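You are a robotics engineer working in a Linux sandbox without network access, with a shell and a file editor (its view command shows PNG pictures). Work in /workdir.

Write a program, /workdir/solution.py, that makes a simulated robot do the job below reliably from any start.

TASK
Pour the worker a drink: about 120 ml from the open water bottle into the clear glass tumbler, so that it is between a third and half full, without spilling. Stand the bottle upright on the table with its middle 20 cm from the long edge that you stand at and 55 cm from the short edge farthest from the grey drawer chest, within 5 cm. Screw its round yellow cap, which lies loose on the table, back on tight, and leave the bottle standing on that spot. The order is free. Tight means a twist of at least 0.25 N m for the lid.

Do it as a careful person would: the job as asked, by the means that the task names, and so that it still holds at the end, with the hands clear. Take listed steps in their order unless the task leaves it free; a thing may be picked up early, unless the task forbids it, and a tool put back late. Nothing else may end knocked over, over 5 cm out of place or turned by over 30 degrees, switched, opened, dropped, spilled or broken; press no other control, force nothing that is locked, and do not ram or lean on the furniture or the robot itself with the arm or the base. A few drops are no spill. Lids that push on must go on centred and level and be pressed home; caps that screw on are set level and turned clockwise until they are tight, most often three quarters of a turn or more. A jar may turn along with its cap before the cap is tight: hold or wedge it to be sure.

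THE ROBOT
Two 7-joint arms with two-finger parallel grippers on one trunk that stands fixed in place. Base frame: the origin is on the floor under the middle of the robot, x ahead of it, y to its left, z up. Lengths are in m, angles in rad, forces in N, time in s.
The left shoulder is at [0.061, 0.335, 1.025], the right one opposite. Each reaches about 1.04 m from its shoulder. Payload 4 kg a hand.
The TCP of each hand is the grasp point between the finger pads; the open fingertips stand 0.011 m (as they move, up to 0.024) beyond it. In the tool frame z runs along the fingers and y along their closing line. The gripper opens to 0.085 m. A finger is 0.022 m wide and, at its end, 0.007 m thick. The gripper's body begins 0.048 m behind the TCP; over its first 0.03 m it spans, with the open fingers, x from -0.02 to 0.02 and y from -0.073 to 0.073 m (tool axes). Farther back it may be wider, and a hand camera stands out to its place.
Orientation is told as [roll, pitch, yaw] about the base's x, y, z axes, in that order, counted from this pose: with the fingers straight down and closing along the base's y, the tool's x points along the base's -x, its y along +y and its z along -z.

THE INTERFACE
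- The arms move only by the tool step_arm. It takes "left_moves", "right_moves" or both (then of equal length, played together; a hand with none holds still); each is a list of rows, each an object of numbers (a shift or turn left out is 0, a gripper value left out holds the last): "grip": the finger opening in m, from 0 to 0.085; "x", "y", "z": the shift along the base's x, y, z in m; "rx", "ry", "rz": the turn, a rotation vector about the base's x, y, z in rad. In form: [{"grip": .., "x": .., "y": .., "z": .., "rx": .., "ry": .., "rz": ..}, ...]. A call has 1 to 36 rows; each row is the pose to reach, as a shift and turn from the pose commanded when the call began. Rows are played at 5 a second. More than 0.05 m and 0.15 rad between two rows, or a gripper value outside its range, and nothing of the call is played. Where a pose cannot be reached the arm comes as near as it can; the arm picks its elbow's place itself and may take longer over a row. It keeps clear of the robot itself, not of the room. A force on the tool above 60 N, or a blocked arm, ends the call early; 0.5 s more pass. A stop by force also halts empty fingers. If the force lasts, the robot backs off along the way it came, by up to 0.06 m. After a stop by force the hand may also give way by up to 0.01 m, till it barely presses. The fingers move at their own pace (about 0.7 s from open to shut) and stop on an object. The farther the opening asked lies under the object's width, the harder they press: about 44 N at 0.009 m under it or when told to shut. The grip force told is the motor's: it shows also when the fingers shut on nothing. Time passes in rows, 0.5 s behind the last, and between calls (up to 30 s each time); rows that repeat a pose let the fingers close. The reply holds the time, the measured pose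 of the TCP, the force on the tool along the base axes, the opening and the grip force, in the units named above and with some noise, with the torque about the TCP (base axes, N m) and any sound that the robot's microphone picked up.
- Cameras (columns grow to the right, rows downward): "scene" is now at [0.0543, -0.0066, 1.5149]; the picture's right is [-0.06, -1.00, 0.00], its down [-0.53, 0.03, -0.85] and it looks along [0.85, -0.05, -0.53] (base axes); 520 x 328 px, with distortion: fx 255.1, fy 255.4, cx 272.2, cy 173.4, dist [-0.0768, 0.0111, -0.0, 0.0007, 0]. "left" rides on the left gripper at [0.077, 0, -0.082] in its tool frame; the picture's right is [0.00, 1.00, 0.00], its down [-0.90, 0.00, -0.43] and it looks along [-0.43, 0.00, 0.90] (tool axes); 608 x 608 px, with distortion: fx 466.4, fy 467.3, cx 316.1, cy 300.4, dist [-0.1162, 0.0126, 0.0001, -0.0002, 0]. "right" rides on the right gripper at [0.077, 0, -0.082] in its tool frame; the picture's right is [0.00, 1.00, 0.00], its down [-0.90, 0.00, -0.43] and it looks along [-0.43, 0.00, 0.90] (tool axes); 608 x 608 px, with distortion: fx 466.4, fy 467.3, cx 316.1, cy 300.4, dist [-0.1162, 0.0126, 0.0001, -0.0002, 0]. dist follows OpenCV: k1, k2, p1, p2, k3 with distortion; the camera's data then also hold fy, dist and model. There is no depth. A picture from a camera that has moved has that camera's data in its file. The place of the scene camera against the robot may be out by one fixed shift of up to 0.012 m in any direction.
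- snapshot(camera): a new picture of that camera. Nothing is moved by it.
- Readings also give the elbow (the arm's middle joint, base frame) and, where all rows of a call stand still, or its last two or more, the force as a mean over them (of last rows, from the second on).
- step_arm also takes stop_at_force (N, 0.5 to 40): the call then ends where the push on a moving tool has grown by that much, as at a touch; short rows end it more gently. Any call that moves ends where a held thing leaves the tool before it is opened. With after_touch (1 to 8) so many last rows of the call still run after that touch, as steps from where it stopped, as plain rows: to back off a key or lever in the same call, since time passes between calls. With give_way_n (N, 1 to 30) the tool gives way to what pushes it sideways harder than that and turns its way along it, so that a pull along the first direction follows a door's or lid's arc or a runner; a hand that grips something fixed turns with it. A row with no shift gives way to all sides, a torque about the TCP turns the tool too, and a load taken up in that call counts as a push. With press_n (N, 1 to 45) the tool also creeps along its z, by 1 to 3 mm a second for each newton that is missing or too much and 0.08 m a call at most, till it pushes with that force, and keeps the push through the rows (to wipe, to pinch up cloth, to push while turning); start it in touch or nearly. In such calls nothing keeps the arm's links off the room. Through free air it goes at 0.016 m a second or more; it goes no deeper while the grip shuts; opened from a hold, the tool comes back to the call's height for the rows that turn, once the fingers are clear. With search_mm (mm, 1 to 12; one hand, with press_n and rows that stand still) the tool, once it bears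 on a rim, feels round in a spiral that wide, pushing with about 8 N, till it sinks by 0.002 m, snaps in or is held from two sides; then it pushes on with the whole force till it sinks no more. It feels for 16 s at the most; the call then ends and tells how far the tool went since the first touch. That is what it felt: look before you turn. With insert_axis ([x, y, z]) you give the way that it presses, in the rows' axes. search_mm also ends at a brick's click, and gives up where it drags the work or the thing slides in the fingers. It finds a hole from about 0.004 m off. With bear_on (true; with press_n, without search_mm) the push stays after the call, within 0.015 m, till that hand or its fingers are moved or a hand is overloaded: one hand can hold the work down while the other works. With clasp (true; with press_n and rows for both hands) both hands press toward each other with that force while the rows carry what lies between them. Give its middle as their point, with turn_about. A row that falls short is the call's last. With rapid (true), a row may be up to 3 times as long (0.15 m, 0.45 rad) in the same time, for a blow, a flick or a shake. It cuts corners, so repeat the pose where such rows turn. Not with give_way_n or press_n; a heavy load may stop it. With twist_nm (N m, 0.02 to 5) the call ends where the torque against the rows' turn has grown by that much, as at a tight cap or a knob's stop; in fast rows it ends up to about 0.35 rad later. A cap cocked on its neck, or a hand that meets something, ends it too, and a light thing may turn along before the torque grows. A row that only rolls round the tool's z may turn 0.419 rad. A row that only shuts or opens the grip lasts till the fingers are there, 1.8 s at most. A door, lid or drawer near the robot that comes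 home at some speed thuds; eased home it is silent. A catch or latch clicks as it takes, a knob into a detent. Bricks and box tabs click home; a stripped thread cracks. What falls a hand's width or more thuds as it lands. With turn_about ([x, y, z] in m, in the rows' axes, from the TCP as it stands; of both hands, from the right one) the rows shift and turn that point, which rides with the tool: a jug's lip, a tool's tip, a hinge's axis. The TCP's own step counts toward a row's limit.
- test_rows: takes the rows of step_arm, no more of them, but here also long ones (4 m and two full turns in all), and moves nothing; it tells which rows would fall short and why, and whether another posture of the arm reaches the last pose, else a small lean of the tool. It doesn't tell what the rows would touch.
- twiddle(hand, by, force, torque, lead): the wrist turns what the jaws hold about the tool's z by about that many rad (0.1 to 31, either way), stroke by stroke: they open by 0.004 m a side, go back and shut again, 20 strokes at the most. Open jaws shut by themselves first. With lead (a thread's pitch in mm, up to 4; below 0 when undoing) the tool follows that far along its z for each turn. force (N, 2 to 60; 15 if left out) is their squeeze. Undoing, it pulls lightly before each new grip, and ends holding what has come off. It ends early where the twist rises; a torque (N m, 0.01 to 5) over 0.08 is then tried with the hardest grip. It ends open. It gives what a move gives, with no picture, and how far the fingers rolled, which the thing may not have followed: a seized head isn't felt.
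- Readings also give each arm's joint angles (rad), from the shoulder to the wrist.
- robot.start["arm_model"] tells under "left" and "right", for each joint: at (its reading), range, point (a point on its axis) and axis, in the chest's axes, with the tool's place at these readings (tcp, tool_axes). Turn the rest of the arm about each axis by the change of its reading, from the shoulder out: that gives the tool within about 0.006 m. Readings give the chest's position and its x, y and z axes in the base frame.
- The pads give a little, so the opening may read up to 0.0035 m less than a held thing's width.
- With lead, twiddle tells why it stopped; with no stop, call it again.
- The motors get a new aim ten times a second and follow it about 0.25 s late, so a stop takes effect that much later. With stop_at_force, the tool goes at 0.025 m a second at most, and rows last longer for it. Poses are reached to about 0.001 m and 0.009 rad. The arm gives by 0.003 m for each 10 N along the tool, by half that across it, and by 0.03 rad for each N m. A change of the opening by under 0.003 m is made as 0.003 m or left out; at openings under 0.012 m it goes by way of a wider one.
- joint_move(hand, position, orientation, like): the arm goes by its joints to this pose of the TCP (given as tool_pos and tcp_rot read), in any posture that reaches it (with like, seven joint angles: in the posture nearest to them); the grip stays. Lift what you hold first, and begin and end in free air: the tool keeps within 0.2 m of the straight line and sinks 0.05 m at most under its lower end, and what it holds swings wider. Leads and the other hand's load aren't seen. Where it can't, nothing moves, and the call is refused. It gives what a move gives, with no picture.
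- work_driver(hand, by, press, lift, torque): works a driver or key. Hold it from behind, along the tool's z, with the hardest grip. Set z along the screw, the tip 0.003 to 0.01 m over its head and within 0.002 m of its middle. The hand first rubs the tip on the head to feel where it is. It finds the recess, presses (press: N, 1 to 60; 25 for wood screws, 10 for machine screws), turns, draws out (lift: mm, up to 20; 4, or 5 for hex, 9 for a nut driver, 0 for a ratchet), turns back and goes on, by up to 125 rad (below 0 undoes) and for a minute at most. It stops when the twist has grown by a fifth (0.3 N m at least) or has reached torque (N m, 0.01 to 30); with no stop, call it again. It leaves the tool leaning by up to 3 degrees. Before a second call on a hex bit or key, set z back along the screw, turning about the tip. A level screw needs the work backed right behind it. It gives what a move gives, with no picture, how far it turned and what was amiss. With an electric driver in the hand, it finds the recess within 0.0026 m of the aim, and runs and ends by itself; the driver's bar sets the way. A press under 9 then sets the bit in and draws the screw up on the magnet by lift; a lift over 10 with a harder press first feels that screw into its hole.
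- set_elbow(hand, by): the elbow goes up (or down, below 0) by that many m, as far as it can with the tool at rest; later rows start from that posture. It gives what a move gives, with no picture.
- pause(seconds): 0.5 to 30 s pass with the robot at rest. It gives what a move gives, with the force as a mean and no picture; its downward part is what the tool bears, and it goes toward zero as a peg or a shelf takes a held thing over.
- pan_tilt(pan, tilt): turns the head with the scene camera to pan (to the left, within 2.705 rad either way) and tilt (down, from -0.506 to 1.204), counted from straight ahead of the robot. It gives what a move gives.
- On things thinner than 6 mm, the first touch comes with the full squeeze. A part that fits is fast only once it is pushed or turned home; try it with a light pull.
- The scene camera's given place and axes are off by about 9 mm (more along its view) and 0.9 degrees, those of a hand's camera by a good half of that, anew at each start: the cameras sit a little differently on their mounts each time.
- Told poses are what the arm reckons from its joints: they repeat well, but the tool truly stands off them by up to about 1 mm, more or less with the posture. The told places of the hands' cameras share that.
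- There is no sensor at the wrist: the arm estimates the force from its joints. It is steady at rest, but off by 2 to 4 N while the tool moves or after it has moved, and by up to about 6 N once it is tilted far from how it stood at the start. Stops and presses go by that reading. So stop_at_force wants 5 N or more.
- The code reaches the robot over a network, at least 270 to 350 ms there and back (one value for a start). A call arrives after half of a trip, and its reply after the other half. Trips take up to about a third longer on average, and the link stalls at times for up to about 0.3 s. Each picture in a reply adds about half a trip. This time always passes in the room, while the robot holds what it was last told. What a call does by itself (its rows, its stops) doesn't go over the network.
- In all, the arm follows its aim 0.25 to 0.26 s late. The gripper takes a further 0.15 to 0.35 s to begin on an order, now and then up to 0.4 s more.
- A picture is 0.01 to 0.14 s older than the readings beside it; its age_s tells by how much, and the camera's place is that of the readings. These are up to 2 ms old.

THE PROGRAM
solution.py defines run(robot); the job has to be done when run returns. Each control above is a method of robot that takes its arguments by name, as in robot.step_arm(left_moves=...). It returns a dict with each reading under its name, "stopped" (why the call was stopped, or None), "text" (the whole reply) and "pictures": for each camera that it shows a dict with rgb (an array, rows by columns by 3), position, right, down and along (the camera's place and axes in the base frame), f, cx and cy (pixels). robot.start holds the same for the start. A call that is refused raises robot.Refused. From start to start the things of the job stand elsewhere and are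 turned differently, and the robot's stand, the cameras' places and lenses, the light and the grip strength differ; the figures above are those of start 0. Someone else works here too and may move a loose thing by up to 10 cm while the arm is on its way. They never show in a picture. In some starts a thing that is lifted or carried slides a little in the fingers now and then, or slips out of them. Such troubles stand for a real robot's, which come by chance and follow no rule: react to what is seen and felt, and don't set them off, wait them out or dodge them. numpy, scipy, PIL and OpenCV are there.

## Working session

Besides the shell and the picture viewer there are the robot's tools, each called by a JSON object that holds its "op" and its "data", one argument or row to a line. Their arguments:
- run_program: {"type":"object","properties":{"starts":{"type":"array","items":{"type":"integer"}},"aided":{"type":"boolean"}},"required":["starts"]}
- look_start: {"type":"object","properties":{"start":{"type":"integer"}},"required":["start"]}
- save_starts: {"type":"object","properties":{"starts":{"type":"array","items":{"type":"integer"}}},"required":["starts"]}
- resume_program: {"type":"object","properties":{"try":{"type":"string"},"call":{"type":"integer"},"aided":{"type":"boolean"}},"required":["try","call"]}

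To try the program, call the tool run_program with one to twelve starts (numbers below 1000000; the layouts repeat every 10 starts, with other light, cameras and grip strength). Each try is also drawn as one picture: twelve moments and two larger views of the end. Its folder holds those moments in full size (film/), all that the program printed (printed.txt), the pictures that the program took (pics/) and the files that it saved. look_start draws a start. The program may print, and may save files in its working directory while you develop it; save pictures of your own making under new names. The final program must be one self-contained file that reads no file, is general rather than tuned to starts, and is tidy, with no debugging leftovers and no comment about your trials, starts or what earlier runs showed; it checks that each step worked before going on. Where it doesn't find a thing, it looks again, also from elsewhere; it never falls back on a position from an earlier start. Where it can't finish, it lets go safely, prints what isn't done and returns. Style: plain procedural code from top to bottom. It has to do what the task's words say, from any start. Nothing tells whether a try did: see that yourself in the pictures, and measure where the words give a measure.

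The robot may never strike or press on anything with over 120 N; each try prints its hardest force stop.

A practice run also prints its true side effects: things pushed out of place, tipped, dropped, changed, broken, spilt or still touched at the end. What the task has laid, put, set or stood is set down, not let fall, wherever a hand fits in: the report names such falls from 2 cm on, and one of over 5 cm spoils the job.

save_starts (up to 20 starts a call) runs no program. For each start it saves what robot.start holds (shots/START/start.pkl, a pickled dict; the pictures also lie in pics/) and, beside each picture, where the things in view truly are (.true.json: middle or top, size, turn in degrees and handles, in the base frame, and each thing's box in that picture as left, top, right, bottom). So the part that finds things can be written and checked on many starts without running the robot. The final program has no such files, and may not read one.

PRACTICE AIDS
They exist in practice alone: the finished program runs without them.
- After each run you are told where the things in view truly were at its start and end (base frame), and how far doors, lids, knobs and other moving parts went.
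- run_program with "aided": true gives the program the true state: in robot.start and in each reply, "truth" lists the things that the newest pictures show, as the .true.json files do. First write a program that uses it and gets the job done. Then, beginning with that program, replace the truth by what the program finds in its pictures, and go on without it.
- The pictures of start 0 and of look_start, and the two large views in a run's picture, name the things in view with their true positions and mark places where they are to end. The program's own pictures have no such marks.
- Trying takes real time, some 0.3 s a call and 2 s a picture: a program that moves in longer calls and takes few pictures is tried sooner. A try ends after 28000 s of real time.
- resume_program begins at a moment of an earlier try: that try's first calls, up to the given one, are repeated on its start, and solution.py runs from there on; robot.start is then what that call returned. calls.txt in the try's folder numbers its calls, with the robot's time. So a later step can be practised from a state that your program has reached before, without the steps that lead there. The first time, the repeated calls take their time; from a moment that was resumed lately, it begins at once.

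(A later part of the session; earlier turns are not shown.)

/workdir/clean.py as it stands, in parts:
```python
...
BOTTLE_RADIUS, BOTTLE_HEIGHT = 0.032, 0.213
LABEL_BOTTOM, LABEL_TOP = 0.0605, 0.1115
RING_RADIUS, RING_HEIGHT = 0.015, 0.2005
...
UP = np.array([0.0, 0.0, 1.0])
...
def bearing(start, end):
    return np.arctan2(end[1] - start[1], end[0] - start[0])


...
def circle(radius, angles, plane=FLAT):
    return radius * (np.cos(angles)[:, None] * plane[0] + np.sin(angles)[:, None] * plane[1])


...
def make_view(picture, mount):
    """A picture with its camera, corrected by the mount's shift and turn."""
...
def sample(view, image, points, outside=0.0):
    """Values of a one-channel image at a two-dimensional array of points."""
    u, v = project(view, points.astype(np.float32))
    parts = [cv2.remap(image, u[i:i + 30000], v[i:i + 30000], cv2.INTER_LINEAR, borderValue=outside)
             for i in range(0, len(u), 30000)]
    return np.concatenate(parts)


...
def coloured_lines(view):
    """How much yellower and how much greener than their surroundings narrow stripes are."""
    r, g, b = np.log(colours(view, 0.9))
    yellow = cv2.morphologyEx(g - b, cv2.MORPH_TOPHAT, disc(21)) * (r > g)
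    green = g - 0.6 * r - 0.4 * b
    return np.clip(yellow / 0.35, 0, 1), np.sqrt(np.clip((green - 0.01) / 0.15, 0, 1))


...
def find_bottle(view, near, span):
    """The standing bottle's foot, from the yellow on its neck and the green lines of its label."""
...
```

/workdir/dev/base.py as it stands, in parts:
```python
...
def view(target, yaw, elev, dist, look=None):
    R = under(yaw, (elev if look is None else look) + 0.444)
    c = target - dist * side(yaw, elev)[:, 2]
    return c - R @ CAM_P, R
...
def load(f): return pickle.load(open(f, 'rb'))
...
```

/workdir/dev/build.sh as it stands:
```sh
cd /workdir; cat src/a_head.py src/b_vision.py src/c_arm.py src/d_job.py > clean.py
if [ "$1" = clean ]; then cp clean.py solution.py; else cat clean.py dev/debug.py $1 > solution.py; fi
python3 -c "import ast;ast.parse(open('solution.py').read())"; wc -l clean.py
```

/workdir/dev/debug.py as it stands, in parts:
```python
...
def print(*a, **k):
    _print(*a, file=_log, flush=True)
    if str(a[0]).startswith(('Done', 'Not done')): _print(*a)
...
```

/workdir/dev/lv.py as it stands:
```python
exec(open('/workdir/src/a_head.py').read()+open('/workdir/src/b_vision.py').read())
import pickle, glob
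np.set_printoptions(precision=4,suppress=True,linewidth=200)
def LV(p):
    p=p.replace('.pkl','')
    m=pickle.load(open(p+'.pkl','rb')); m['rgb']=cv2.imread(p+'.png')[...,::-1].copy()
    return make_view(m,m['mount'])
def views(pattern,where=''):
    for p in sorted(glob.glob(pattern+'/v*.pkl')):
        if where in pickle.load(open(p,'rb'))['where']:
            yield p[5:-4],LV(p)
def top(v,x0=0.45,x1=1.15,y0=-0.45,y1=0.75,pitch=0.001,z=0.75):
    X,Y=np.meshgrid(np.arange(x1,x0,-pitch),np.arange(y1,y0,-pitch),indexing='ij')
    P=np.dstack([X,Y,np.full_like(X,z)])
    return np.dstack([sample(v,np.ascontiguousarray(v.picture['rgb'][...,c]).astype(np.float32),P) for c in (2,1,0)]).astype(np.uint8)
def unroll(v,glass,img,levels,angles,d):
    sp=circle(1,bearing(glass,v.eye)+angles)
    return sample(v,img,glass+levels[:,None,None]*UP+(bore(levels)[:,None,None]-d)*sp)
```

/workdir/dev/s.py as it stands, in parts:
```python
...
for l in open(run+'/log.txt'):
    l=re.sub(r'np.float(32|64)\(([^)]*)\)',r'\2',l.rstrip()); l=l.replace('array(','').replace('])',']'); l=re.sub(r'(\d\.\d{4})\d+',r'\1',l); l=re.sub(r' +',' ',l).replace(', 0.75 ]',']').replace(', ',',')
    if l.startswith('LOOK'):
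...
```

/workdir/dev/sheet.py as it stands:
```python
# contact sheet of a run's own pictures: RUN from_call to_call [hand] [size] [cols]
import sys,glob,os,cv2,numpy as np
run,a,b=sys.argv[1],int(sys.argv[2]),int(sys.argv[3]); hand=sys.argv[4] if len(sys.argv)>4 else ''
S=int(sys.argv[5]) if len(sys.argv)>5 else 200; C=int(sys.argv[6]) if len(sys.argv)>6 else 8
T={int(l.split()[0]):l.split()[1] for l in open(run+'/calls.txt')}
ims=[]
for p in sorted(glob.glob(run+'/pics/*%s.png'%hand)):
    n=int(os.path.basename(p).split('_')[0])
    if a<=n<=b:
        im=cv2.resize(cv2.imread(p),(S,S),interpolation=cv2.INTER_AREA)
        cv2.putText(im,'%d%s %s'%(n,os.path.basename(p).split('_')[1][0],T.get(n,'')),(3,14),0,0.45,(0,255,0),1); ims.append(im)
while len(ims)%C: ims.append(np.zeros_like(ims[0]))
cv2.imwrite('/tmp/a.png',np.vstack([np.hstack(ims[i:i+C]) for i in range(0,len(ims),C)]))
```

View /tmp/a.png

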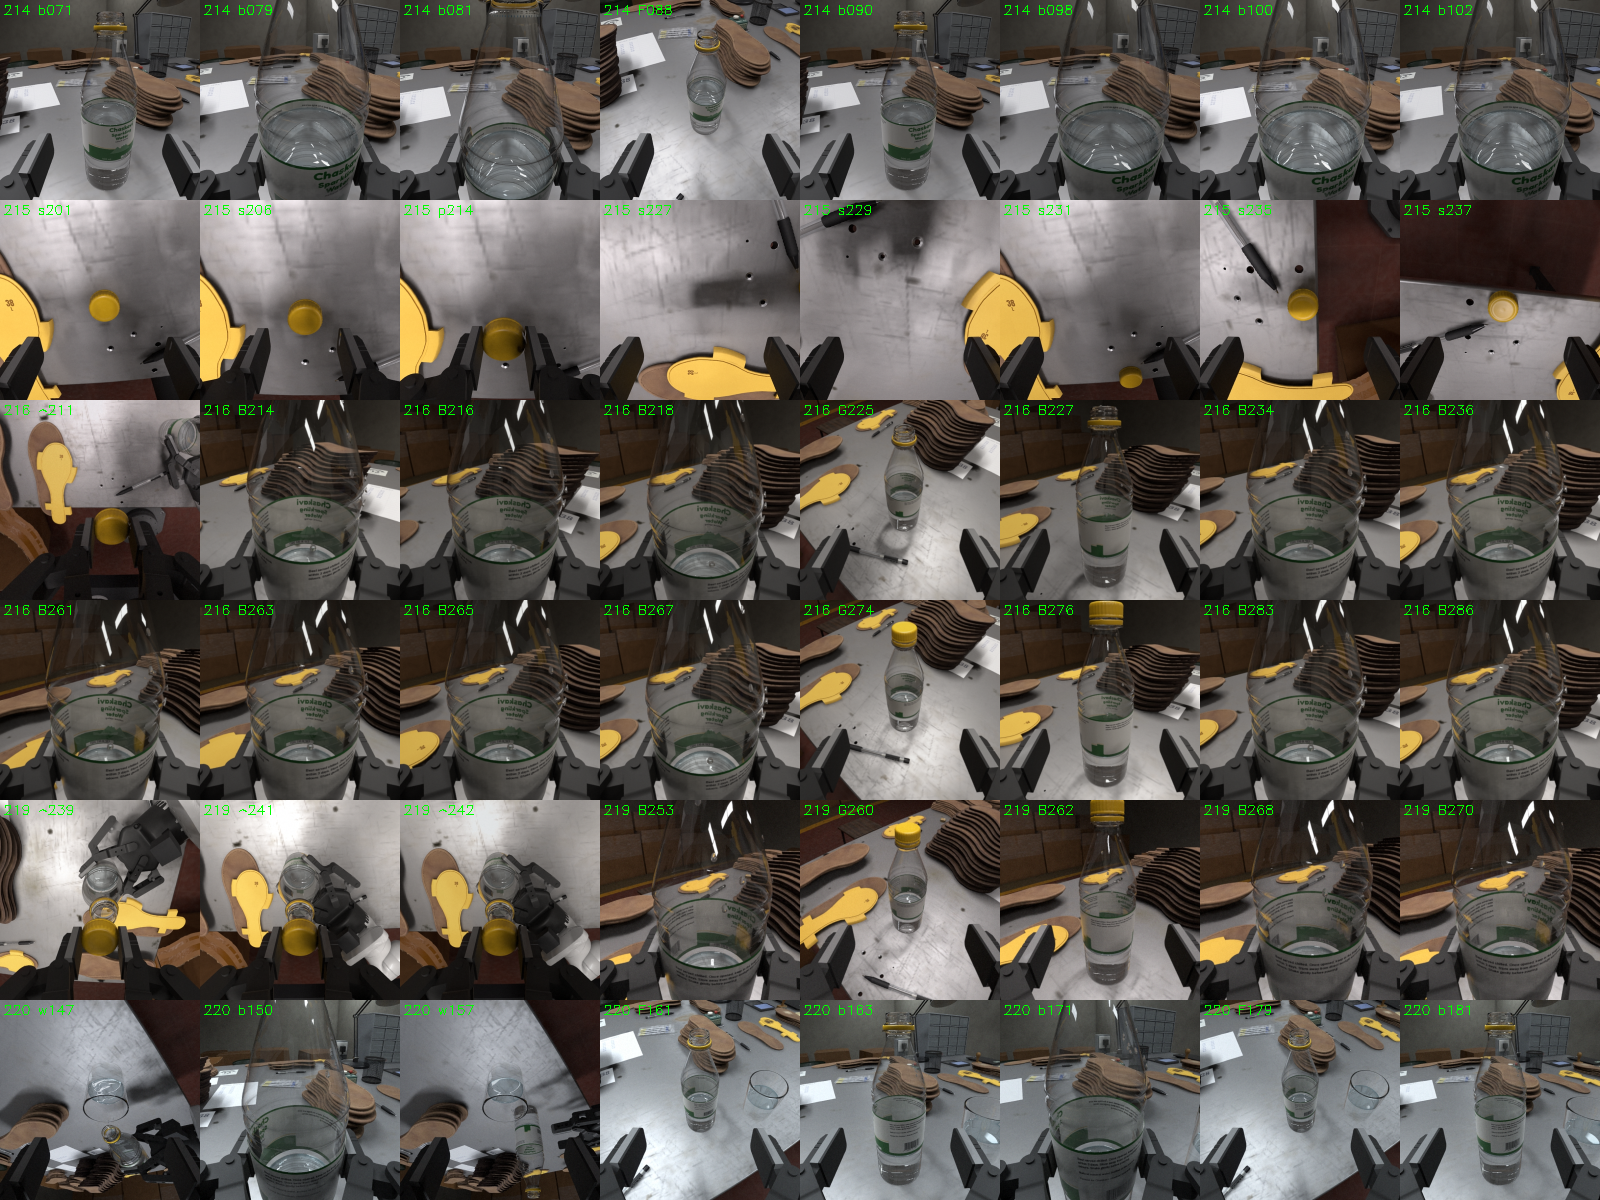

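View /tmp/b.png

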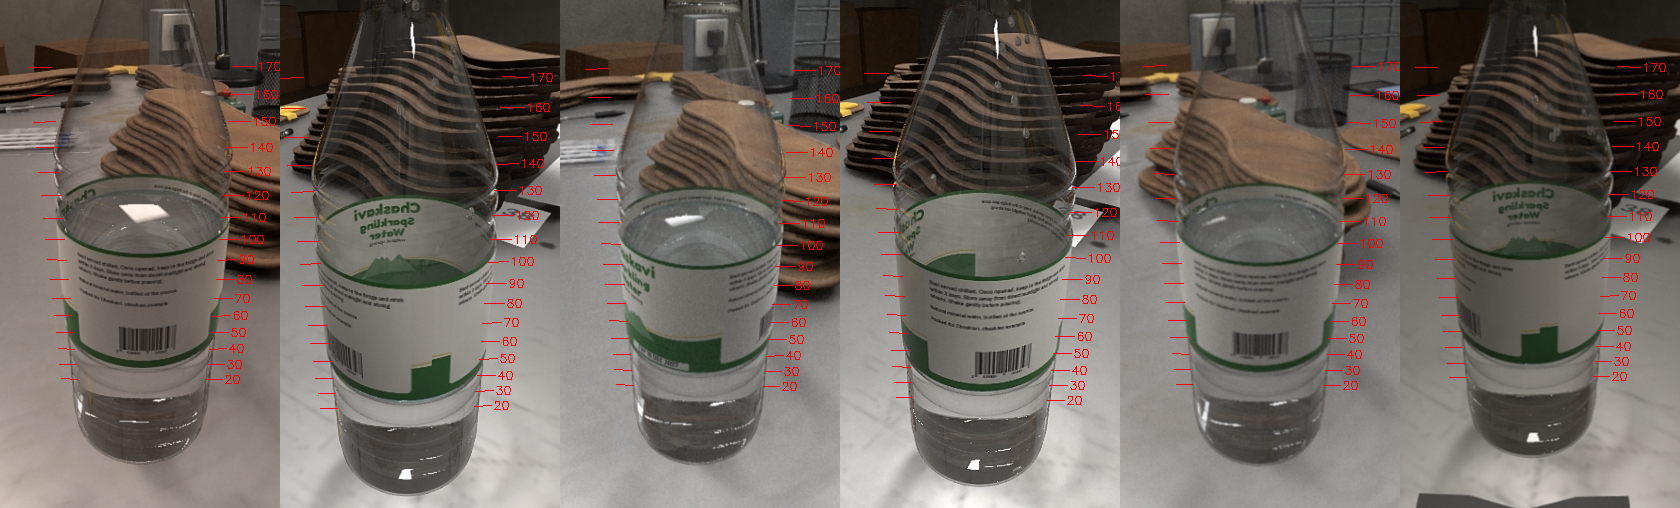

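{"op": "run_program", "data": {
  "starts": [3301,3302,3303,3304,3305,3306,3307,3308,3309,3310,3317,3319],
  "aided": false
}}

```text
start 3301: the program ran to its end; ended at 446 s after 236 calls; force stops 0; side effects: none; picture: runs/025_start3301/film.png
truly, at the start (base frame, m): water bottle middle [0.715, 0.009, 0.856], turned 100.0 degrees; tumbler middle [0.655, -0.247, 0.796], turned 76.0 degrees; table marking spot top [0.75, 0.23, 0.75], turned -90.0 degrees
truly, at the end (base frame, m): water bottle middle [0.69, 0.094, 0.856], turned 109.0 degrees; tumbler middle [0.655, -0.247, 0.796], turned 76.0 degrees; table marking spot top [0.75, 0.23, 0.75], turned -90.0 degrees; lid middle [0.69, 0.094, 0.96], turned -3.0 degrees; left marking template middle [0.565, 0.375, 0.759], turned -5.0 degrees; left insole middle [0.601, 0.397, 0.755], turned -3.0 degrees; marked left insole middle [0.889, -0.203, 0.818], turned 177.0 degrees; marked left insole middle [0.895, -0.206, 0.824], turned 176.0 degrees; pen middle [0.574, 0.158, 0.755], turned -63.0 degrees; marked left insole middle [0.882, -0.196, 0.805], turned -179.0 degrees; left insole middle [0.643, 0.521, 0.791], turned 0.0 degrees; left insole middle [0.637, 0.523, 0.785], turned 0.0 degrees; marked left insole middle [0.895, -0.201, 0.812], turned 177.0 degrees; marked left insole middle [0.896, -0.193, 0.799], turned -180.0 degrees; marked left insole middle [0.891, -0.191, 0.793], turned -179.0 degrees; left insole middle [0.636, 0.539, 0.78], turned -2.0 degrees
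Done: about 117 ml poured, the cap is tight and the bottle is on its spot.

start 3302: the program ran to its end; ended at 444 s after 243 calls; force stops 0; side effects: none; picture: runs/025_start3302/film.png
truly, at the start (base frame, m): water bottle middle [0.771, -0.048, 0.856], turned -175.0 degrees; tumbler middle [0.701, -0.227, 0.796], turned -118.0 degrees; table marking spot top [0.8, 0.23, 0.75], turned -90.0 degrees; pen middle [0.624, 0.158, 0.755], turned -63.0 degrees; left marking template middle [0.615, 0.375, 0.759], turned -5.0 degrees
truly, at the end (base frame, m): water bottle middle [0.749, 0.092, 0.856], turned -164.0 degrees; tumbler middle [0.701, -0.227, 0.796], turned -118.0 degrees; table marking spot top [0.8, 0.23, 0.75], turned -90.0 degrees; lid middle [0.749, 0.092, 0.96], turned -12.0 degrees; left marking template middle [0.615, 0.375, 0.759], turned -5.0 degrees; left insole middle [0.651, 0.397, 0.755], turned -3.0 degrees; pen middle [0.624, 0.158, 0.755], turned -63.0 degrees; left insole middle [0.693, 0.521, 0.791], turned 0.0 degrees; left insole middle [0.687, 0.523, 0.785], turned 0.0 degrees
Done: about 120 ml poured, the cap is tight and the bottle is on its spot.

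start 3303: the program ran to its end; ended at 432 s after 232 calls; force stops 0; side effects: none; picture: runs/025_start3303/film.png
truly, at the start (base frame, m): water bottle middle [0.772, -0.044, 0.856], turned 133.0 degrees; tumbler middle [0.708, -0.262, 0.796], turned -158.0 degrees; table marking spot top [0.8, 0.23, 0.75], turned -90.0 degrees; pen middle [0.624, 0.158, 0.755], turned -63.0 degrees
truly, at the end (base frame, m): water bottle middle [0.756, 0.095, 0.856], turned 136.0 degrees; tumbler middle [0.708, -0.262, 0.796], turned -158.0 degrees; table marking spot top [0.8, 0.23, 0.75], turned -90.0 degrees; lid middle [0.756, 0.095, 0.96], turned -15.0 degrees; left marking template middle [0.615, 0.375, 0.759], turned -5.0 degrees; left insole middle [0.651, 0.397, 0.755], turned -3.0 degrees; pen middle [0.624, 0.158, 0.755], turned -63.0 degrees; left insole middle [0.693, 0.521, 0.791], turned 0.0 degrees; left insole middle [0.687, 0.523, 0.785], turned 0.0 degrees
Done: about 121 ml poured, the cap is tight and the bottle is on its spot.

start 3304: the program ran to its end; ended at 430 s after 241 calls; force stops 0; side effects: none; picture: runs/025_start3304/film.png
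truly, at the start (base frame, m): water bottle middle [0.82, -0.01, 0.856], turned -90.0 degrees; tumbler middle [0.729, -0.269, 0.796], turned 18.0 degrees; table marking spot top [0.85, 0.23, 0.75], turned -90.0 degrees
truly, at the end (base frame, m): water bottle middle [0.804, 0.093, 0.856], turned -87.0 degrees; tumbler middle [0.729, -0.269, 0.796], turned 18.0 degrees; table marking spot top [0.85, 0.23, 0.75], turned -90.0 degrees; lid middle [0.804, 0.093, 0.96], turned -15.0 degrees; left marking template middle [0.665, 0.375, 0.759], turned -5.0 degrees; left insole middle [0.701, 0.397, 0.755], turned -3.0 degrees; pen middle [0.674, 0.158, 0.755], turned -63.0 degrees
Done: about 119 ml poured, the cap is tight and the bottle is on its spot.

start 3305: the program ran to its end; ended at 553 s after 288 calls; force stops 0; side effects: none; picture: runs/025_start3305/film.png
truly, at the start (base frame, m): water bottle middle [0.757, -0.011, 0.856], turned 13.0 degrees; tumbler middle [0.702, -0.18, 0.796], turned 164.0 degrees; table marking spot top [0.8, 0.23, 0.75], turned -90.0 degrees
truly, at the end (base frame, m): water bottle middle [0.747, 0.103, 0.856], turned 15.0 degrees; tumbler middle [0.702, -0.18, 0.796], turned 164.0 degrees; table marking spot top [0.8, 0.23, 0.75], turned -90.0 degrees; lid middle [0.747, 0.103, 0.96], turned 3.0 degrees; left marking template middle [0.615, 0.375, 0.759], turned -5.0 degrees; left insole middle [0.651, 0.397, 0.755], turned -3.0 degrees; pen middle [0.624, 0.158, 0.755], turned -63.0 degrees; left insole middle [0.693, 0.521, 0.791], turned 0.0 degrees; left insole middle [0.687, 0.523, 0.785], turned 0.0 degrees
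Done: about 124 ml poured, the cap is tight and the bottle is on its spot.

start 3306: the program ran to its end; ended at 473 s after 248 calls; force stops 0; side effects: none; picture: runs/025_start3306/film.png
truly, at the start (base frame, m): water bottle middle [0.765, 0.019, 0.856], turned 100.0 degrees; tumbler middle [0.68, -0.129, 0.796], turned -80.0 degrees; table marking spot top [0.8, 0.28, 0.75], turned -90.0 degrees
truly, at the end (base frame, m): water bottle middle [0.749, 0.153, 0.856], turned 109.0 degrees; tumbler middle [0.68, -0.129, 0.796], turned -80.0 degrees; table marking spot top [0.8, 0.28, 0.75], turned -90.0 degrees; lid middle [0.749, 0.153, 0.96], turned -12.0 degrees; left marking template middle [0.615, 0.425, 0.759], turned -5.0 degrees; pen middle [0.624, 0.208, 0.755], turned -63.0 degrees; left insole middle [0.651, 0.447, 0.755], turned -3.0 degrees
Done: about 120 ml poured, the cap is tight and the bottle is on its spot.

start 3307: the program ran to its end; ended at 432 s after 228 calls; force stops 0; side effects: none; picture: runs/025_start3307/film.png
truly, at the start (base frame, m): water bottle middle [0.701, -0.13, 0.856], turned 117.0 degrees; tumbler middle [0.613, -0.33, 0.796], turned -71.0 degrees; table marking spot top [0.75, 0.18, 0.75], turned -90.0 degrees
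truly, at the end (base frame, m): water bottle middle [0.697, 0.046, 0.856], turned 136.0 degrees; tumbler middle [0.613, -0.33, 0.796], turned -71.0 degrees; table marking spot top [0.75, 0.18, 0.75], turned -90.0 degrees; lid middle [0.697, 0.046, 0.96], turned 5.0 degrees; left marking template middle [0.565, 0.325, 0.759], turned -5.0 degrees; left insole middle [0.601, 0.347, 0.755], turned -3.0 degrees; left insole middle [0.643, 0.471, 0.791], turned 0.0 degrees; left insole middle [0.637, 0.473, 0.785], turned 0.0 degrees; left insole middle [0.636, 0.489, 0.78], turned -2.0 degrees; left insole middle [0.629, 0.504, 0.774], turned -4.0 degrees; marked left insole middle [0.889, -0.253, 0.818], turned 177.0 degrees; marked left insole middle [0.895, -0.256, 0.824], turned 176.0 degrees; marked left insole middle [0.882, -0.246, 0.805], turned -179.0 degrees; left insole middle [0.623, 0.516, 0.767], turned -6.0 degrees; marked left insole middle [0.895, -0.251, 0.812], turned 177.0 degrees; pen middle [0.574, 0.108, 0.755], turned -63.0 degrees
Done: about 115 ml poured, the cap is tight and the bottle is on its spot.

start 3308: the program ran to its end; ended at 448 s after 240 calls; force stops 0; side effects: none; picture: runs/025_start3308/film.png
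truly, at the start (base frame, m): water bottle middle [0.755, -0.097, 0.856], turned 81.0 degrees; tumbler middle [0.69, -0.19, 0.796], turned -90.0 degrees; table marking spot top [0.8, 0.23, 0.75], turned -90.0 degrees
truly, at the end (base frame, m): water bottle middle [0.746, 0.09, 0.856], turned 135.0 degrees; tumbler middle [0.69, -0.19, 0.796], turned -90.0 degrees; table marking spot top [0.8, 0.23, 0.75], turned -90.0 degrees; lid middle [0.746, 0.09, 0.96], turned -12.0 degrees; left marking template middle [0.615, 0.375, 0.759], turned -5.0 degrees; left insole middle [0.651, 0.397, 0.755], turned -3.0 degrees; pen middle [0.624, 0.158, 0.755], turned -63.0 degrees; left insole middle [0.693, 0.521, 0.791], turned 0.0 degrees; left insole middle [0.687, 0.523, 0.785], turned 0.0 degrees
Done: about 118 ml poured, the cap is tight and the bottle is on its spot.

start 3309: the program ran to its end; ended at 370 s after 208 calls; force stops 0; side effects: none; picture: runs/025_start3309/film.png
truly, at the start (base frame, m): water bottle middle [0.714, 0.015, 0.856], turned 69.0 degrees; tumbler middle [0.615, -0.17, 0.796], turned -35.0 degrees; table marking spot top [0.75, 0.28, 0.75], turned -90.0 degrees
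truly, at the end (base frame, m): water bottle middle [0.698, 0.141, 0.856], turned 80.0 degrees; tumbler middle [0.615, -0.17, 0.796], turned -35.0 degrees; table marking spot top [0.75, 0.28, 0.75], turned -90.0 degrees; lid middle [0.698, 0.141, 0.96], turned -8.0 degrees; left marking template middle [0.565, 0.425, 0.759], turned -5.0 degrees; pen middle [0.574, 0.208, 0.755], turned -63.0 degrees; left insole middle [0.601, 0.447, 0.755], turned -3.0 degrees; marked left insole middle [0.889, -0.153, 0.818], turned 177.0 degrees; marked left insole middle [0.895, -0.156, 0.824], turned 176.0 degrees; marked left insole middle [0.882, -0.146, 0.805], turned -179.0 degrees; marked left insole middle [0.895, -0.151, 0.812], turned 177.0 degrees; marked left insole middle [0.896, -0.143, 0.799], turned -180.0 degrees; marked left insole middle [0.891, -0.141, 0.793], turned -179.0 degrees; left insole middle [0.643, 0.571, 0.791], turned 0.0 degrees; marked left insole middle [0.9, -0.137, 0.787], turned -177.0 degrees; left insole middle [0.637, 0.573, 0.785], turned 0.0 degrees
Done: about 118 ml poured, the cap is tight and the bottle is on its spot.

start 3310: the program ran to its end; ended at 441 s after 227 calls; force stops 0; side effects: none; picture: runs/025_start3310/film.png
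truly, at the start (base frame, m): water bottle middle [0.803, -0.036, 0.856], turned 128.0 degrees; tumbler middle [0.714, -0.185, 0.796], turned -122.0 degrees; table marking spot top [0.85, 0.23, 0.75], turned -90.0 degrees
truly, at the end (base frame, m): water bottle middle [0.79, 0.098, 0.856], turned 136.0 degrees; tumbler middle [0.714, -0.185, 0.796], turned -122.0 degrees; table marking spot top [0.85, 0.23, 0.75], turned -90.0 degrees; lid middle [0.79, 0.098, 0.96], turned -13.0 degrees; left marking template middle [0.665, 0.375, 0.759], turned -5.0 degrees; left insole middle [0.701, 0.397, 0.755], turned -3.0 degrees; pen middle [0.674, 0.158, 0.755], turned -63.0 degrees
Done: about 118 ml poured, the cap is tight and the bottle is on its spot.

start 3317: the program ran to its end; ended at 340 s after 194 calls; force stops 0; side effects: none; picture: runs/025_start3317/film.png
truly, at the start (base frame, m): water bottle middle [0.701, -0.13, 0.856], turned 117.0 degrees; tumbler middle [0.613, -0.33, 0.796], turned -71.0 degrees; table marking spot top [0.75, 0.18, 0.75], turned -90.0 degrees; pen middle [0.574, 0.108, 0.755], turned -63.0 degrees
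truly, at the end (base frame, m): water bottle middle [0.701, 0.048, 0.856], turned 131.0 degrees; tumbler middle [0.613, -0.33, 0.796], turned -71.0 degrees; table marking spot top [0.75, 0.18, 0.75], turned -90.0 degrees; left marking template middle [0.565, 0.325, 0.759], turned -5.0 degrees; left insole middle [0.601, 0.347, 0.755], turned -3.0 degrees; left insole middle [0.643, 0.471, 0.791], turned 0.0 degrees; left insole middle [0.637, 0.473, 0.785], turned 0.0 degrees; left insole middle [0.636, 0.489, 0.78], turned -2.0 degrees; left insole middle [0.629, 0.504, 0.774], turned -4.0 degrees; lid middle [0.678, 0.227, 0.756], turned -88.0 degrees; marked left insole middle [0.889, -0.253, 0.818], turned 177.0 degrees; marked left insole middle [0.895, -0.256, 0.824], turned 176.0 degrees; left insole middle [0.623, 0.516, 0.767], turned -6.0 degrees; marked left insole middle [0.882, -0.246, 0.805], turned -179.0 degrees; pen middle [0.574, 0.108, 0.755], turned -63.0 degrees; marked left insole middle [0.895, -0.251, 0.812], turned 177.0 degrees
Not done: screw the cap on, stand the bottle on its spot (the bottle could not be grasped).

start 3319: the program ran to its end; ended at 429 s after 238 calls; force stops 0; side effects: none; picture: runs/025_start3319/film.png
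truly, at the start (base frame, m): water bottle middle [0.714, 0.015, 0.856], turned 69.0 degrees; tumbler middle [0.615, -0.17, 0.796], turned -35.0 degrees; table marking spot top [0.75, 0.28, 0.75], turned -90.0 degrees; pen middle [0.574, 0.208, 0.755], turned -63.0 degrees
truly, at the end (base frame, m): water bottle middle [0.696, 0.135, 0.856], turned 81.0 degrees; tumbler middle [0.615, -0.17, 0.796], turned -35.0 degrees; table marking spot top [0.75, 0.28, 0.75], turned -90.0 degrees; lid middle [0.696, 0.135, 0.96], turned -13.0 degrees; left marking template middle [0.565, 0.425, 0.759], turned -5.0 degrees; pen middle [0.574, 0.208, 0.755], turned -63.0 degrees; left insole middle [0.601, 0.447, 0.755], turned -3.0 degrees; marked left insole middle [0.889, -0.153, 0.818], turned 177.0 degrees; marked left insole middle [0.895, -0.156, 0.824], turned 176.0 degrees; marked left insole middle [0.882, -0.146, 0.805], turned -179.0 degrees; marked left insole middle [0.895, -0.151, 0.812], turned 177.0 degrees; marked left insole middle [0.896, -0.143, 0.799], turned -180.0 degrees; marked left insole middle [0.891, -0.141, 0.793], turned -179.0 degrees; left insole middle [0.643, 0.571, 0.791], turned 0.0 degrees; marked left insole middle [0.9, -0.137, 0.787], turned -177.0 degrees; left insole middle [0.637, 0.573, 0.785], turned 0.0 degrees
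Done: about 120 ml poured, the cap is tight and the bottle is on its spot.
```

```bash
cd /workdir; python3 dev/audit.py 'runs/025*'; cp /tmp/a.png /tmp/levels025.png; ls runs/025_start3317/pics/*.png | tail -22 | xargs -n1 basename | tr '\n' ' '; python3 dev/sheet.py runs/025_start3317 175 400 "" 300 5; tail -32 runs/025_start3317/calls.txt | tr '\n' ';'
```

```text
start3301 ^^s7^3wFb7wb3w22bwb7FGBBs4p^B7^3B7G
start3302 ^^s7^3wFb6wb3w27bwb7FGBBs4p^B6^3B6G
start3303 ^^s7^3wFb6wb3w25bwb8FGBBs4p^B6^3B6G
start3304 ^^s7^3wFb7wb3w25bwb8FGBBs4p^B7^3B7G
start3305 ^^s7^3wFb5wb3w25bwb6FGBBs4ps3GBBs4p^BBGB7^3B6G
start3306 ^^s7^3wFb5wb3w23bwb6FGBBs4p^B6^3B6GB4G
start3307 ^^s7^3wFb6wb3w22bwb8FGBBs4p^B6^3B6G
start3308 ^^s7^3wFb13wb3w22bwb6FGBBs4p^B6^3B6G
start3309 ^^s3^3wFb6wb3w24bwb7FGBBs4p^B6^3B6G
start3310 ^^s7^3wFb5wb3w22bwb6FGBBs4p^B7^3B7G
start3317 ^6s7^3wFb7wb3w23bwb8FGBGGBGGBGGBG
start3319 ^^s3^3wFb6wb3w26bwb7FGBBs3pp^BGB9^3B7G
(400, 640, 3)
168_right.png 171_left.png 174_left.png 176_left.png 178_left.png 180_left.png 182_left.png 184_left.png 186_left.png 193_left.png 202_right.png 204_right.png 206_right.png 208_right.png 210_right.png 212_right.png 215_right.png 217_right.png 219_right.png 221_right.png 223_right.png 225_right.png 163 284.3 s snapshot;164 287.3 s step_arm;165 289.1 s step_arm;166 297.6 s joint_move;167 298.6 s step_arm;168 304.7 s joint_move;169 307.1 s step_arm;170 307.5 s snapshot;171 309.8 s step_arm;172 310.2 s snapshot;173 312.7 s step_arm;174 313.1 s snapshot;175 314.7 s step_arm;176 315.1 s snapshot;177 317.4 s step_arm;178 317.8 s snapshot;179 320.2 s step_arm;180 320.6 s snapshot;181 322.3 s step_arm;182 322.6 s snapshot;183 324.9 s step_arm;184 325.3 s snapshot;185 327.8 s step_arm;186 328.3 s snapshot;187 330.0 s step_arm;188 330.3 s snapshot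;189 332.7 s step_arm;190 333.0 s snapshot;191 335.5 s step_arm;192 335.8 s snapshot;193 338.8 s step_arm;194 339.8 s step_arm;
```

View /tmp/a.png

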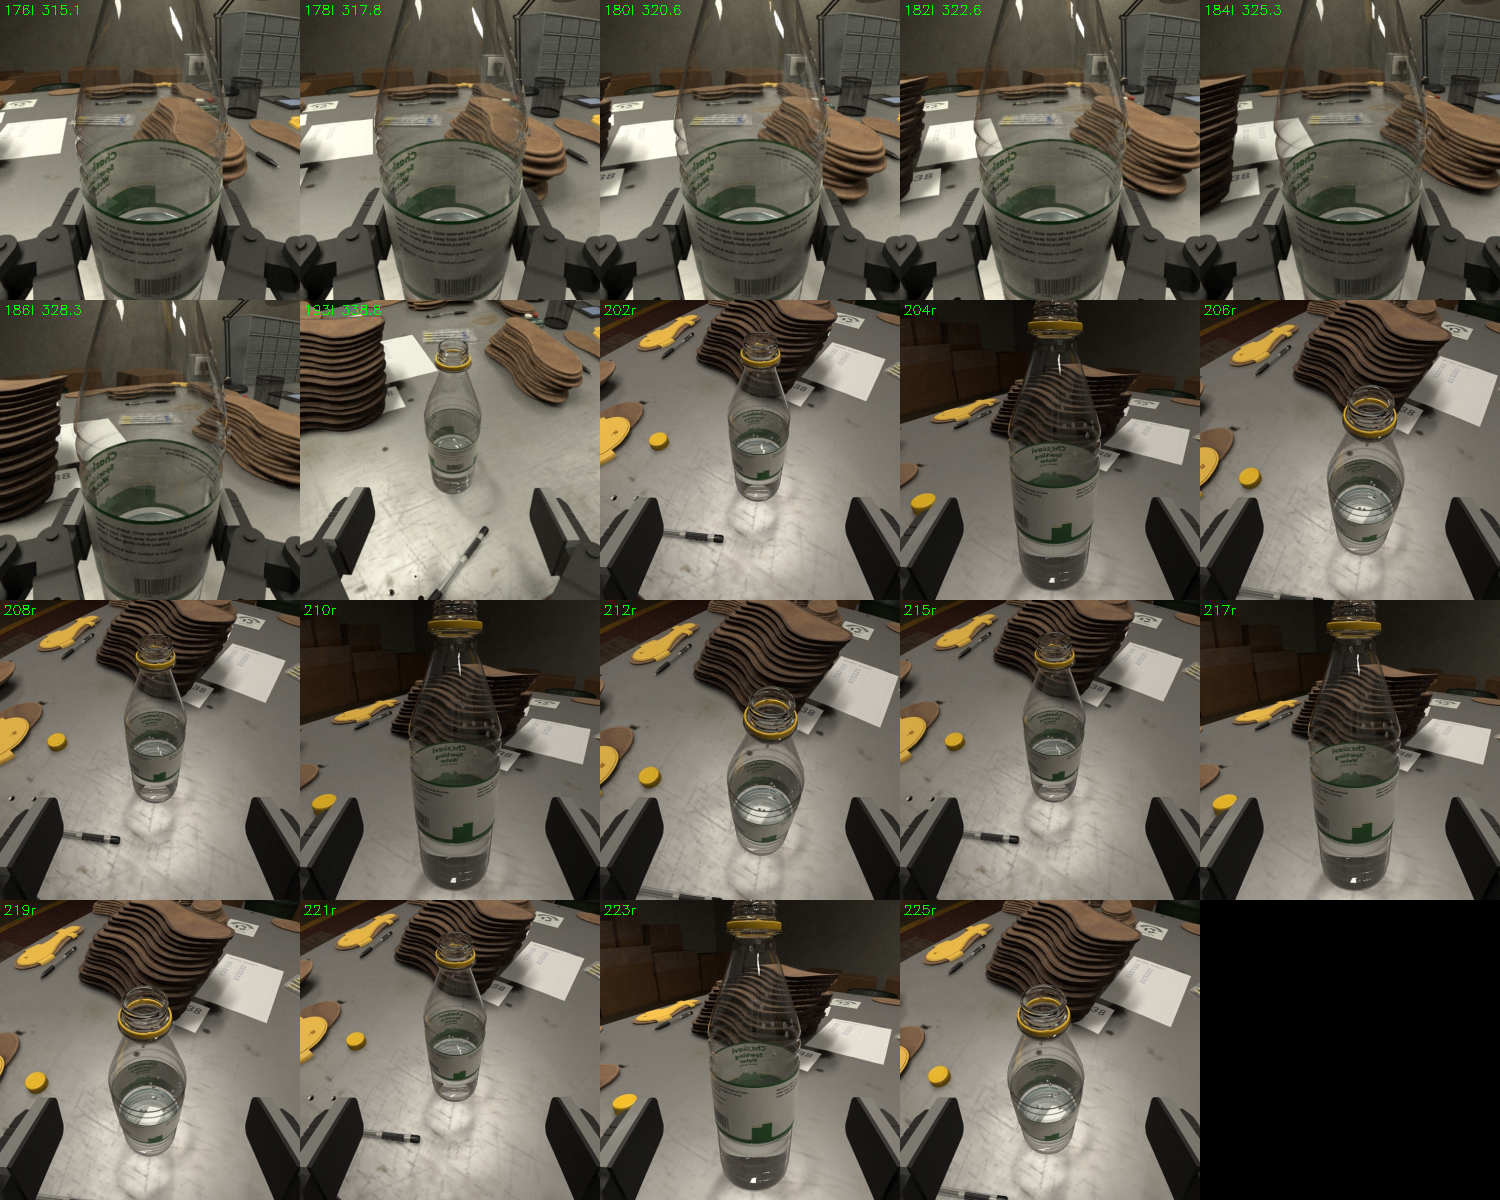

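```bash
cd /workdir && cat >> dev/lv.py <<'E'
import json
def LP(p,mount=np.zeros(6)):
    m=json.load(open(p+'.json')); m['rgb']=cv2.imread(p+'.png')[...,::-1].copy()
    return make_view(m,np.asarray(mount,float))
def parts_of(view,near,place):
    yellow, green = coloured_lines(view)
    front = bearing(near, view.eye) + np.linspace(-1.2, 1.2, 13); label = circle(BOTTLE_RADIUS, front); places=place[None,None]
    g=lambda h: sample(view, green, places + label + h * UP)
    neck = places + (RING_HEIGHT - 0.0015) * UP
    return np.array([(g(LABEL_TOP)-g(LABEL_TOP+0.004)).mean(),(g(LABEL_BOTTOM+0.0015)-g(LABEL_BOTTOM-0.003)).mean(),(sample(view, yellow, neck + circle(RING_RADIUS, front))- sample(view, yellow, neck + circle(RING_RADIUS + 0.0055, front) - 0.004 * UP)).mean()])
E
python3 - <<'E'
exec(open('dev/lv.py').read())
r='runs/025_start3317/pics/'
t=np.array([0.701,0.048,0.75])
for n in (202,204,210):
  for dz in (-0.008,0,0.008):
    v=LP(r+'%d_right'%n,[0,0,dz,0,0,0])
    a=find_bottle(v,t,0.13); c=find_bottle(v,t,0.014)
    print(n,dz,'any',a[0][:2],round(a[1],2),parts_of(v,t,a[0]).round(2),'close',c[0][:2],round(c[1],2),parts_of(v,t,c[0]).round(2))
v=LP(r+'204_right'); y,g=coloured_lines(v)
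v2=LP('runs/024_start217/pics/'+sorted(p for p in __import__('os').listdir('runs/024_start217/pics') if p.endswith('right.png'))[-22][:-4]); 
cv2.imwrite('/tmp/a.png',np.hstack([v.picture['rgb'][...,::-1],(np.dstack([y*0,g,y])*255).astype(np.uint8)]))
E
```

```text
202 -0.008 any [0.7495 0.0975] 0.32 [0.19 0.08 0.22] close [0.703 0.043] 0.37 [0.29 0.25 0.06]
202 0 any [0.703  0.0445] 0.5 [ 0.42  0.43 -0.02] close [0.703  0.0445] 0.5 [ 0.42  0.43 -0.02]
202 0.008 any [0.703  0.0455] 0.6 [0.37 0.62 0.1 ] close [0.703  0.0455] 0.6 [0.37 0.62 0.1 ]
204 -0.008 any [0.7515 0.087 ] 0.46 [ 0.36  0.49 -0.07] close [0.6965 0.039 ] 0.26 [ 0.21  0.25 -0.05]
204 0 any [0.6985 0.0415] 0.63 [0.4  0.56 0.12] close [0.6985 0.0415] 0.63 [0.4  0.56 0.12]
204 0.008 any [0.7005 0.043 ] 1.03 [0.46 0.79 0.42] close [0.7005 0.043 ] 1.03 [0.46 0.79 0.42]
210 -0.008 any [0.755  0.0805] 0.44 [ 0.36  0.4  -0.11] close [0.696 0.039] 0.26 [0.21 0.27 0.  ]
210 0 any [0.6985 0.041 ] 0.74 [0.43 0.57 0.19] close [0.6985 0.041 ] 0.74 [0.43 0.57 0.19]
210 0.008 any [0.7005 0.043 ] 0.96 [0.47 0.84 0.32] close [0.7005 0.043 ] 0.96 [0.47 0.84 0.32]
```

View /tmp/a.png

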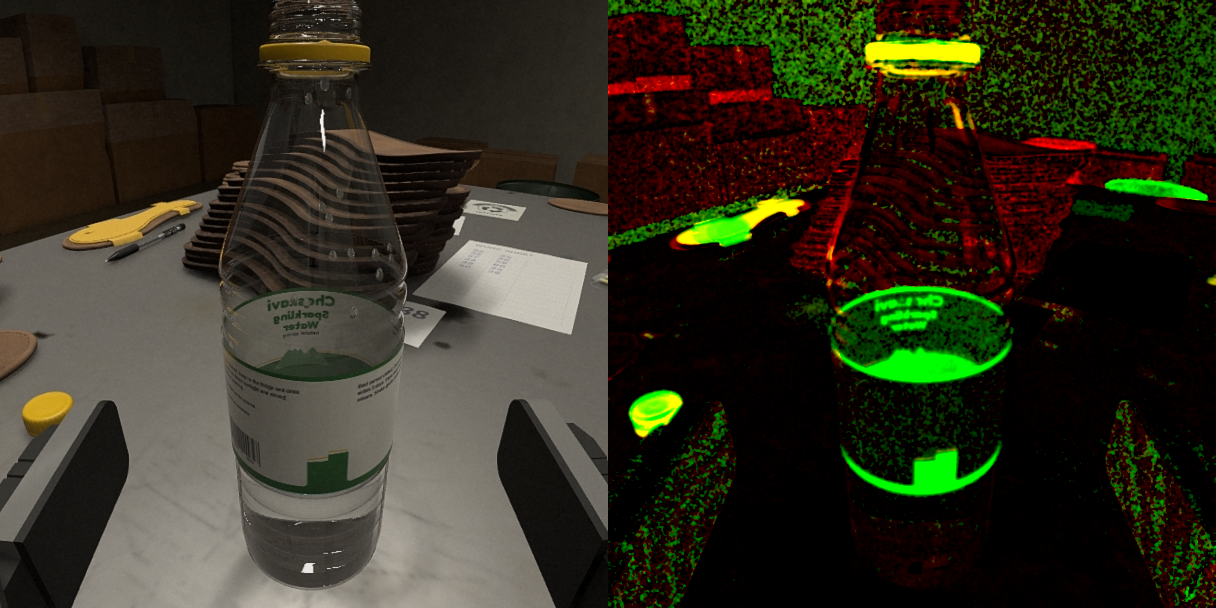

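```bash
cd /workdir && cp solution.py keep/sol_024.py && sh dev/build.sh
```

```text
1431 clean.py
```

{"op": "run_program", "data": {
  "starts": [3317],
  "aided": true
}}

```text
start 3317: the program ran to its end; ended at 350 s after 200 calls; force stops 0; side effects: none; picture: runs/026_start3317/film.png
truly, at the start (base frame, m): water bottle middle [0.701, -0.13, 0.856], turned 117.0 degrees; tumbler middle [0.613, -0.33, 0.796], turned -71.0 degrees; table marking spot top [0.75, 0.18, 0.75], turned -90.0 degrees; pen middle [0.574, 0.108, 0.755], turned -63.0 degrees
truly, at the end (base frame, m): water bottle middle [0.7, 0.047, 0.856], turned 131.0 degrees; tumbler middle [0.613, -0.33, 0.796], turned -71.0 degrees; table marking spot top [0.75, 0.18, 0.75], turned -90.0 degrees; left marking template middle [0.565, 0.325, 0.759], turned -5.0 degrees; left insole middle [0.601, 0.347, 0.755], turned -3.0 degrees; left insole middle [0.643, 0.471, 0.791], turned 0.0 degrees; left insole middle [0.637, 0.473, 0.785], turned 0.0 degrees; left insole middle [0.636, 0.489, 0.78], turned -2.0 degrees; left insole middle [0.629, 0.504, 0.774], turned -4.0 degrees; lid middle [0.678, 0.226, 0.756], turned -87.0 degrees; marked left insole middle [0.889, -0.253, 0.818], turned 177.0 degrees; marked left insole middle [0.895, -0.256, 0.824], turned 176.0 degrees; left insole middle [0.623, 0.516, 0.767], turned -6.0 degrees; marked left insole middle [0.882, -0.246, 0.805], turned -179.0 degrees; pen middle [0.574, 0.108, 0.755], turned -63.0 degrees; marked left insole middle [0.895, -0.251, 0.812], turned 177.0 degrees
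Not done: screw the cap on, stand the bottle on its spot (the bottle could not be grasped).
```

```bash
cd /workdir && cp keep/sol_024.py solution.py; R=$(ls -d runs/026*); grep -E "gauge|calibrate|find_bottle|find_front|find_left|look_round|find_glass" $R/log.txt | grep -v pour_once | sed -E 's/array//g; s/ +/ /g; s/np.float(32|64)//g; s/(\.[0-9]{4})[0-9]+/\1/g' | awk '!/find_glass/ || NR<26' | cut -c1-170 | head -60
```

```text
 4.0 l look_round/travel/move p[0.4996, 0.4007, 1.1703] F[0.5, -0.2, 0.5] T0.02 o0.0852 g0.0 q[-0.7, 0.2, -0.7, 1.3, 0.2, 1.5, 3.1] 
LOOK v001 left look_round tilt 0.0 [('w', [0.701, -0.13, 0.856], 0, 117.0), ('t', [0.613, -0.33, 0.796], 0, -71.0)]
 7.2 l look_round/stand_by/travel/move p[0.4801, 0.3287, 1.1194] F[1.6, -0.7, 0.7] T0.0 o0.0852 g0.1 q[-0.4, 0.3, -0.6, 1.3, 0.2, 1.6, 2.2] 
 9.7 r look_round/travel/move p[0.5307, -0.1604, 1.1997] F[1.6, -1.0, 0.2] T0.13 o0.0852 g0.0 q[0.4, 0.3, 0.0, 1.0, 0.1, 1.6, 2.8] 
LOOK v002 right look_round tilt 0.0 [('w', [0.701, -0.13, 0.856], 0, 117.0), ('t', [0.613, -0.33, 0.796], 0, -71.0)]
 13.2 r look_round/stand_by/travel/move p[0.4591, -0.36, 1.1201] F[1.0, -0.4, 0.2] T0.17 o0.0852 g0.1 q[0.1, 0.2, 0.2, 1.4, -0.0, 1.5, 2.4] 
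 = find_front_edge (([0.4999, 0.3915, 0.75 ]), ([ 1. , -0.0087, -0. ])) 
 = find_left_edge [0.5017 0.597 0.75 ] 
 = find_glass (([0.858 , 0.2654, 0.75 ]), 0.1436) 
 = find_glass (([ 0.6054, -0.3383, 0.75 ]), 0.7520) 
 = find_bottle (([0.9229, 0.1811, 0.75 ]), 0.3269) 
 = find_bottle (([ 0.6976, -0.1335, 0.75 ]), 0.4302) 
 19.1 l look_round/travel/move p[0.5803, 0.1598, 1.1495] F[0.5, 1.6, -0.4] T-0.11 o0.0852 g0.1 q[-0.2, 0.5, -0.8, 1.1, 0.4, 1.4, 2.8] 
LOOK v003 left look_round tilt 0.0 [('w', [0.701, -0.13, 0.856], 0, 117.0), ('t', [0.613, -0.33, 0.796], 0, -71.0), ('l', [0.72, 0.17, 0.756], 0, -90.0)]
 23.0 l look_round/stand_by/travel/move p[0.4795, 0.3308, 1.1207] F[0.2, -0.2, 1.1] T-0.08 o0.0852 g0.0 q[-0.4, 0.3, -0.6, 1.3, 0.2, 1.6, 2.2] 
 25.5 r look_round/travel/move p[0.6006, -0.3396, 1.1194] F[1.8, -1.3, -0.7] T0.24 o0.0852 g0.0 q[0.2, 0.3, 0.2, 1.3, 0.0, 1.3, 2.8] 
LOOK v004 right look_round tilt 0.0 [('w', [0.701, -0.13, 0.856], 0, 117.0), ('t', [0.613, -0.33, 0.796], 0, -71.0)]
 28.5 r look_round/stand_by/travel/move p[0.4594, -0.36, 1.1204] F[0.9, -0.6, 0.2] T0.14 o0.0852 g0.1 q[0.1, 0.2, 0.3, 1.4, -0.1, 1.5, 2.4] 
 = find_bottle (([ 1.0476, -0.1148, 0.75 ]), 0.1665) 
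 = find_bottle (([ 0.9923, -0.3661, 0.75 ]), 0.3625) 
 31.9 l look_round/travel/move p[0.5595, 0.5806, 1.1195] F[1.8, 1.3, 0.7] T0.15 o0.0852 g0.0 q[-1.0, 0.5, -0.8, 1.2, 0.4, 1.3, 3.1] 
LOOK v005 left look_round tilt 0.0 [('w', [0.701, -0.13, 0.856], 0, 117.0), ('t', [0.613, -0.33, 0.796], 0, -71.0)]
 35.4 l look_round/stand_by/travel/move p[0.4807, 0.329, 1.121] F[0.5, -0.9, 1.4] T-0.2 o0.0852 g0.0 q[-0.5, 0.3, -0.7, 1.3, 0.2, 1.6, 2.1] 
 38.9 r look_round/travel/move p[0.6199, -0.06, 1.1199] F[2.2, 0.0, 0.1] T0.08 o0.0852 g0.1 q[0.5, 0.5, 0.0, 1.0, 0.1, 1.3, 2.7] 
LOOK v006 right look_round tilt 0.0 [('w', [0.701, -0.13, 0.856], 0, 117.0), ('t', [0.613, -0.33, 0.796], 0, -71.0), ('l', [0.72, 0.17, 0.756], 0, -90.0)]
 42.8 r look_round/stand_by/travel/move p[0.4596, -0.3602, 1.121] F[1.0, -0.6, -0.1] T-0.18 o0.0852 g0.1 q[0.2, 0.2, 0.3, 1.4, -0.1, 1.5, 2.4] 
 = find_bottle (([0.8753, 0.5064, 0.75 ]), 0.2479) 
 = find_bottle (([ 0.6939, -0.1361, 0.75 ]), 0.5100) 
 = gauge [0.7228 0.1672 0.7565] [ 0. 0. -6. 0. 0. 0.] 0.19s
 = gauge [0.7184 0.1683 0.7565] [ 0. 0. -8. 0. 0. 0.] 0.18s
 = gauge [0.7251 0.1722 0.7565] [ 0. 0. -8. 0. 0. 0.] 0.18s
 = calibrate [0.7212 0.1708 0.7565] ('mount', ([ 2.1342, 2.5056, -7.945 , -1.2857, 1.0794, -0.013 ])) 
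 = calibrate [0.6789 0.2273 0.7565] ('mount', ([ 2.0937, 2.5202, -7.9022, -1.289 , 1.127 , 0.0155])) 
 = gauge [ 0.6126 -0.3299 0.75 ] [ 0. 0. 12. 0. 0. 0.] 0.45s
 = gauge [ 0.6123 -0.3317 0.75 ] [ 0. 0. 14. 0. 0. 0.] 0.39s
 = gauge [ 0.6148 -0.3288 0.75 ] [ 0. 0. 12. 0. 0. 0.] 0.38s
 = calibrate [ 0.614 -0.3304 0.842 ] ('mount', ([ 1.4329, 0.6359, 12.0484, -0.3808, 0.7749, 0.0523])) 
 = gauge [ 0.6165 -0.3298 0.75 ] [ 1.4 0.6 20. -0.4 0.8 0.1] 0.37s
 = find_bottle (([ 0.7019, -0.1301, 0.75 ]), 1.2011) 
 = find_bottle (([ 0.6984, -0.1286, 0.75 ]), 1.5034) 
 = gauge [ 0.6168 -0.3295 0.75 ] [ 1.4 0.6 20. -0.4 0.8 0.1] 0.38s
 = gauge [ 0.6163 -0.3299 0.75 ] [ 1.4 0.6 20. -0.4 0.8 0.1] 0.35s
 = find_bottle (([0.702 , 0.0464, 0.75 ]), 1.1734) 
 = find_bottle (([0.7045, 0.0434, 0.75 ]), 1.0488) 
 = find_bottle (([0.759 , 0.0889, 0.75 ]), 0.6698) 
 = find_bottle (([0.705 , 0.0439, 0.75 ]), 0.6763) 
 = find_bottle (([0.7045, 0.0434, 0.75 ]), 1.0149) 
 = find_bottle (([0.7585, 0.0864, 0.75 ]), 0.6401) 
 = find_bottle (([0.705 , 0.0439, 0.75 ]), 0.6757) 
 = find_bottle (([0.7045, 0.0434, 0.75 ]), 1.0620) 
 = find_bottle (([0.766 , 0.0724, 0.75 ]), 0.6952) 
 = find_bottle (([0.705 , 0.0439, 0.75 ]), 0.6562) 
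 = find_bottle (([0.7045, 0.0429, 0.75 ]), 1.0995) 
 = find_bottle (([0.759 , 0.0889, 0.75 ]), 0.6877) 
 = find_bottle (([0.7045, 0.0444, 0.75 ]), 0.6601) 
```

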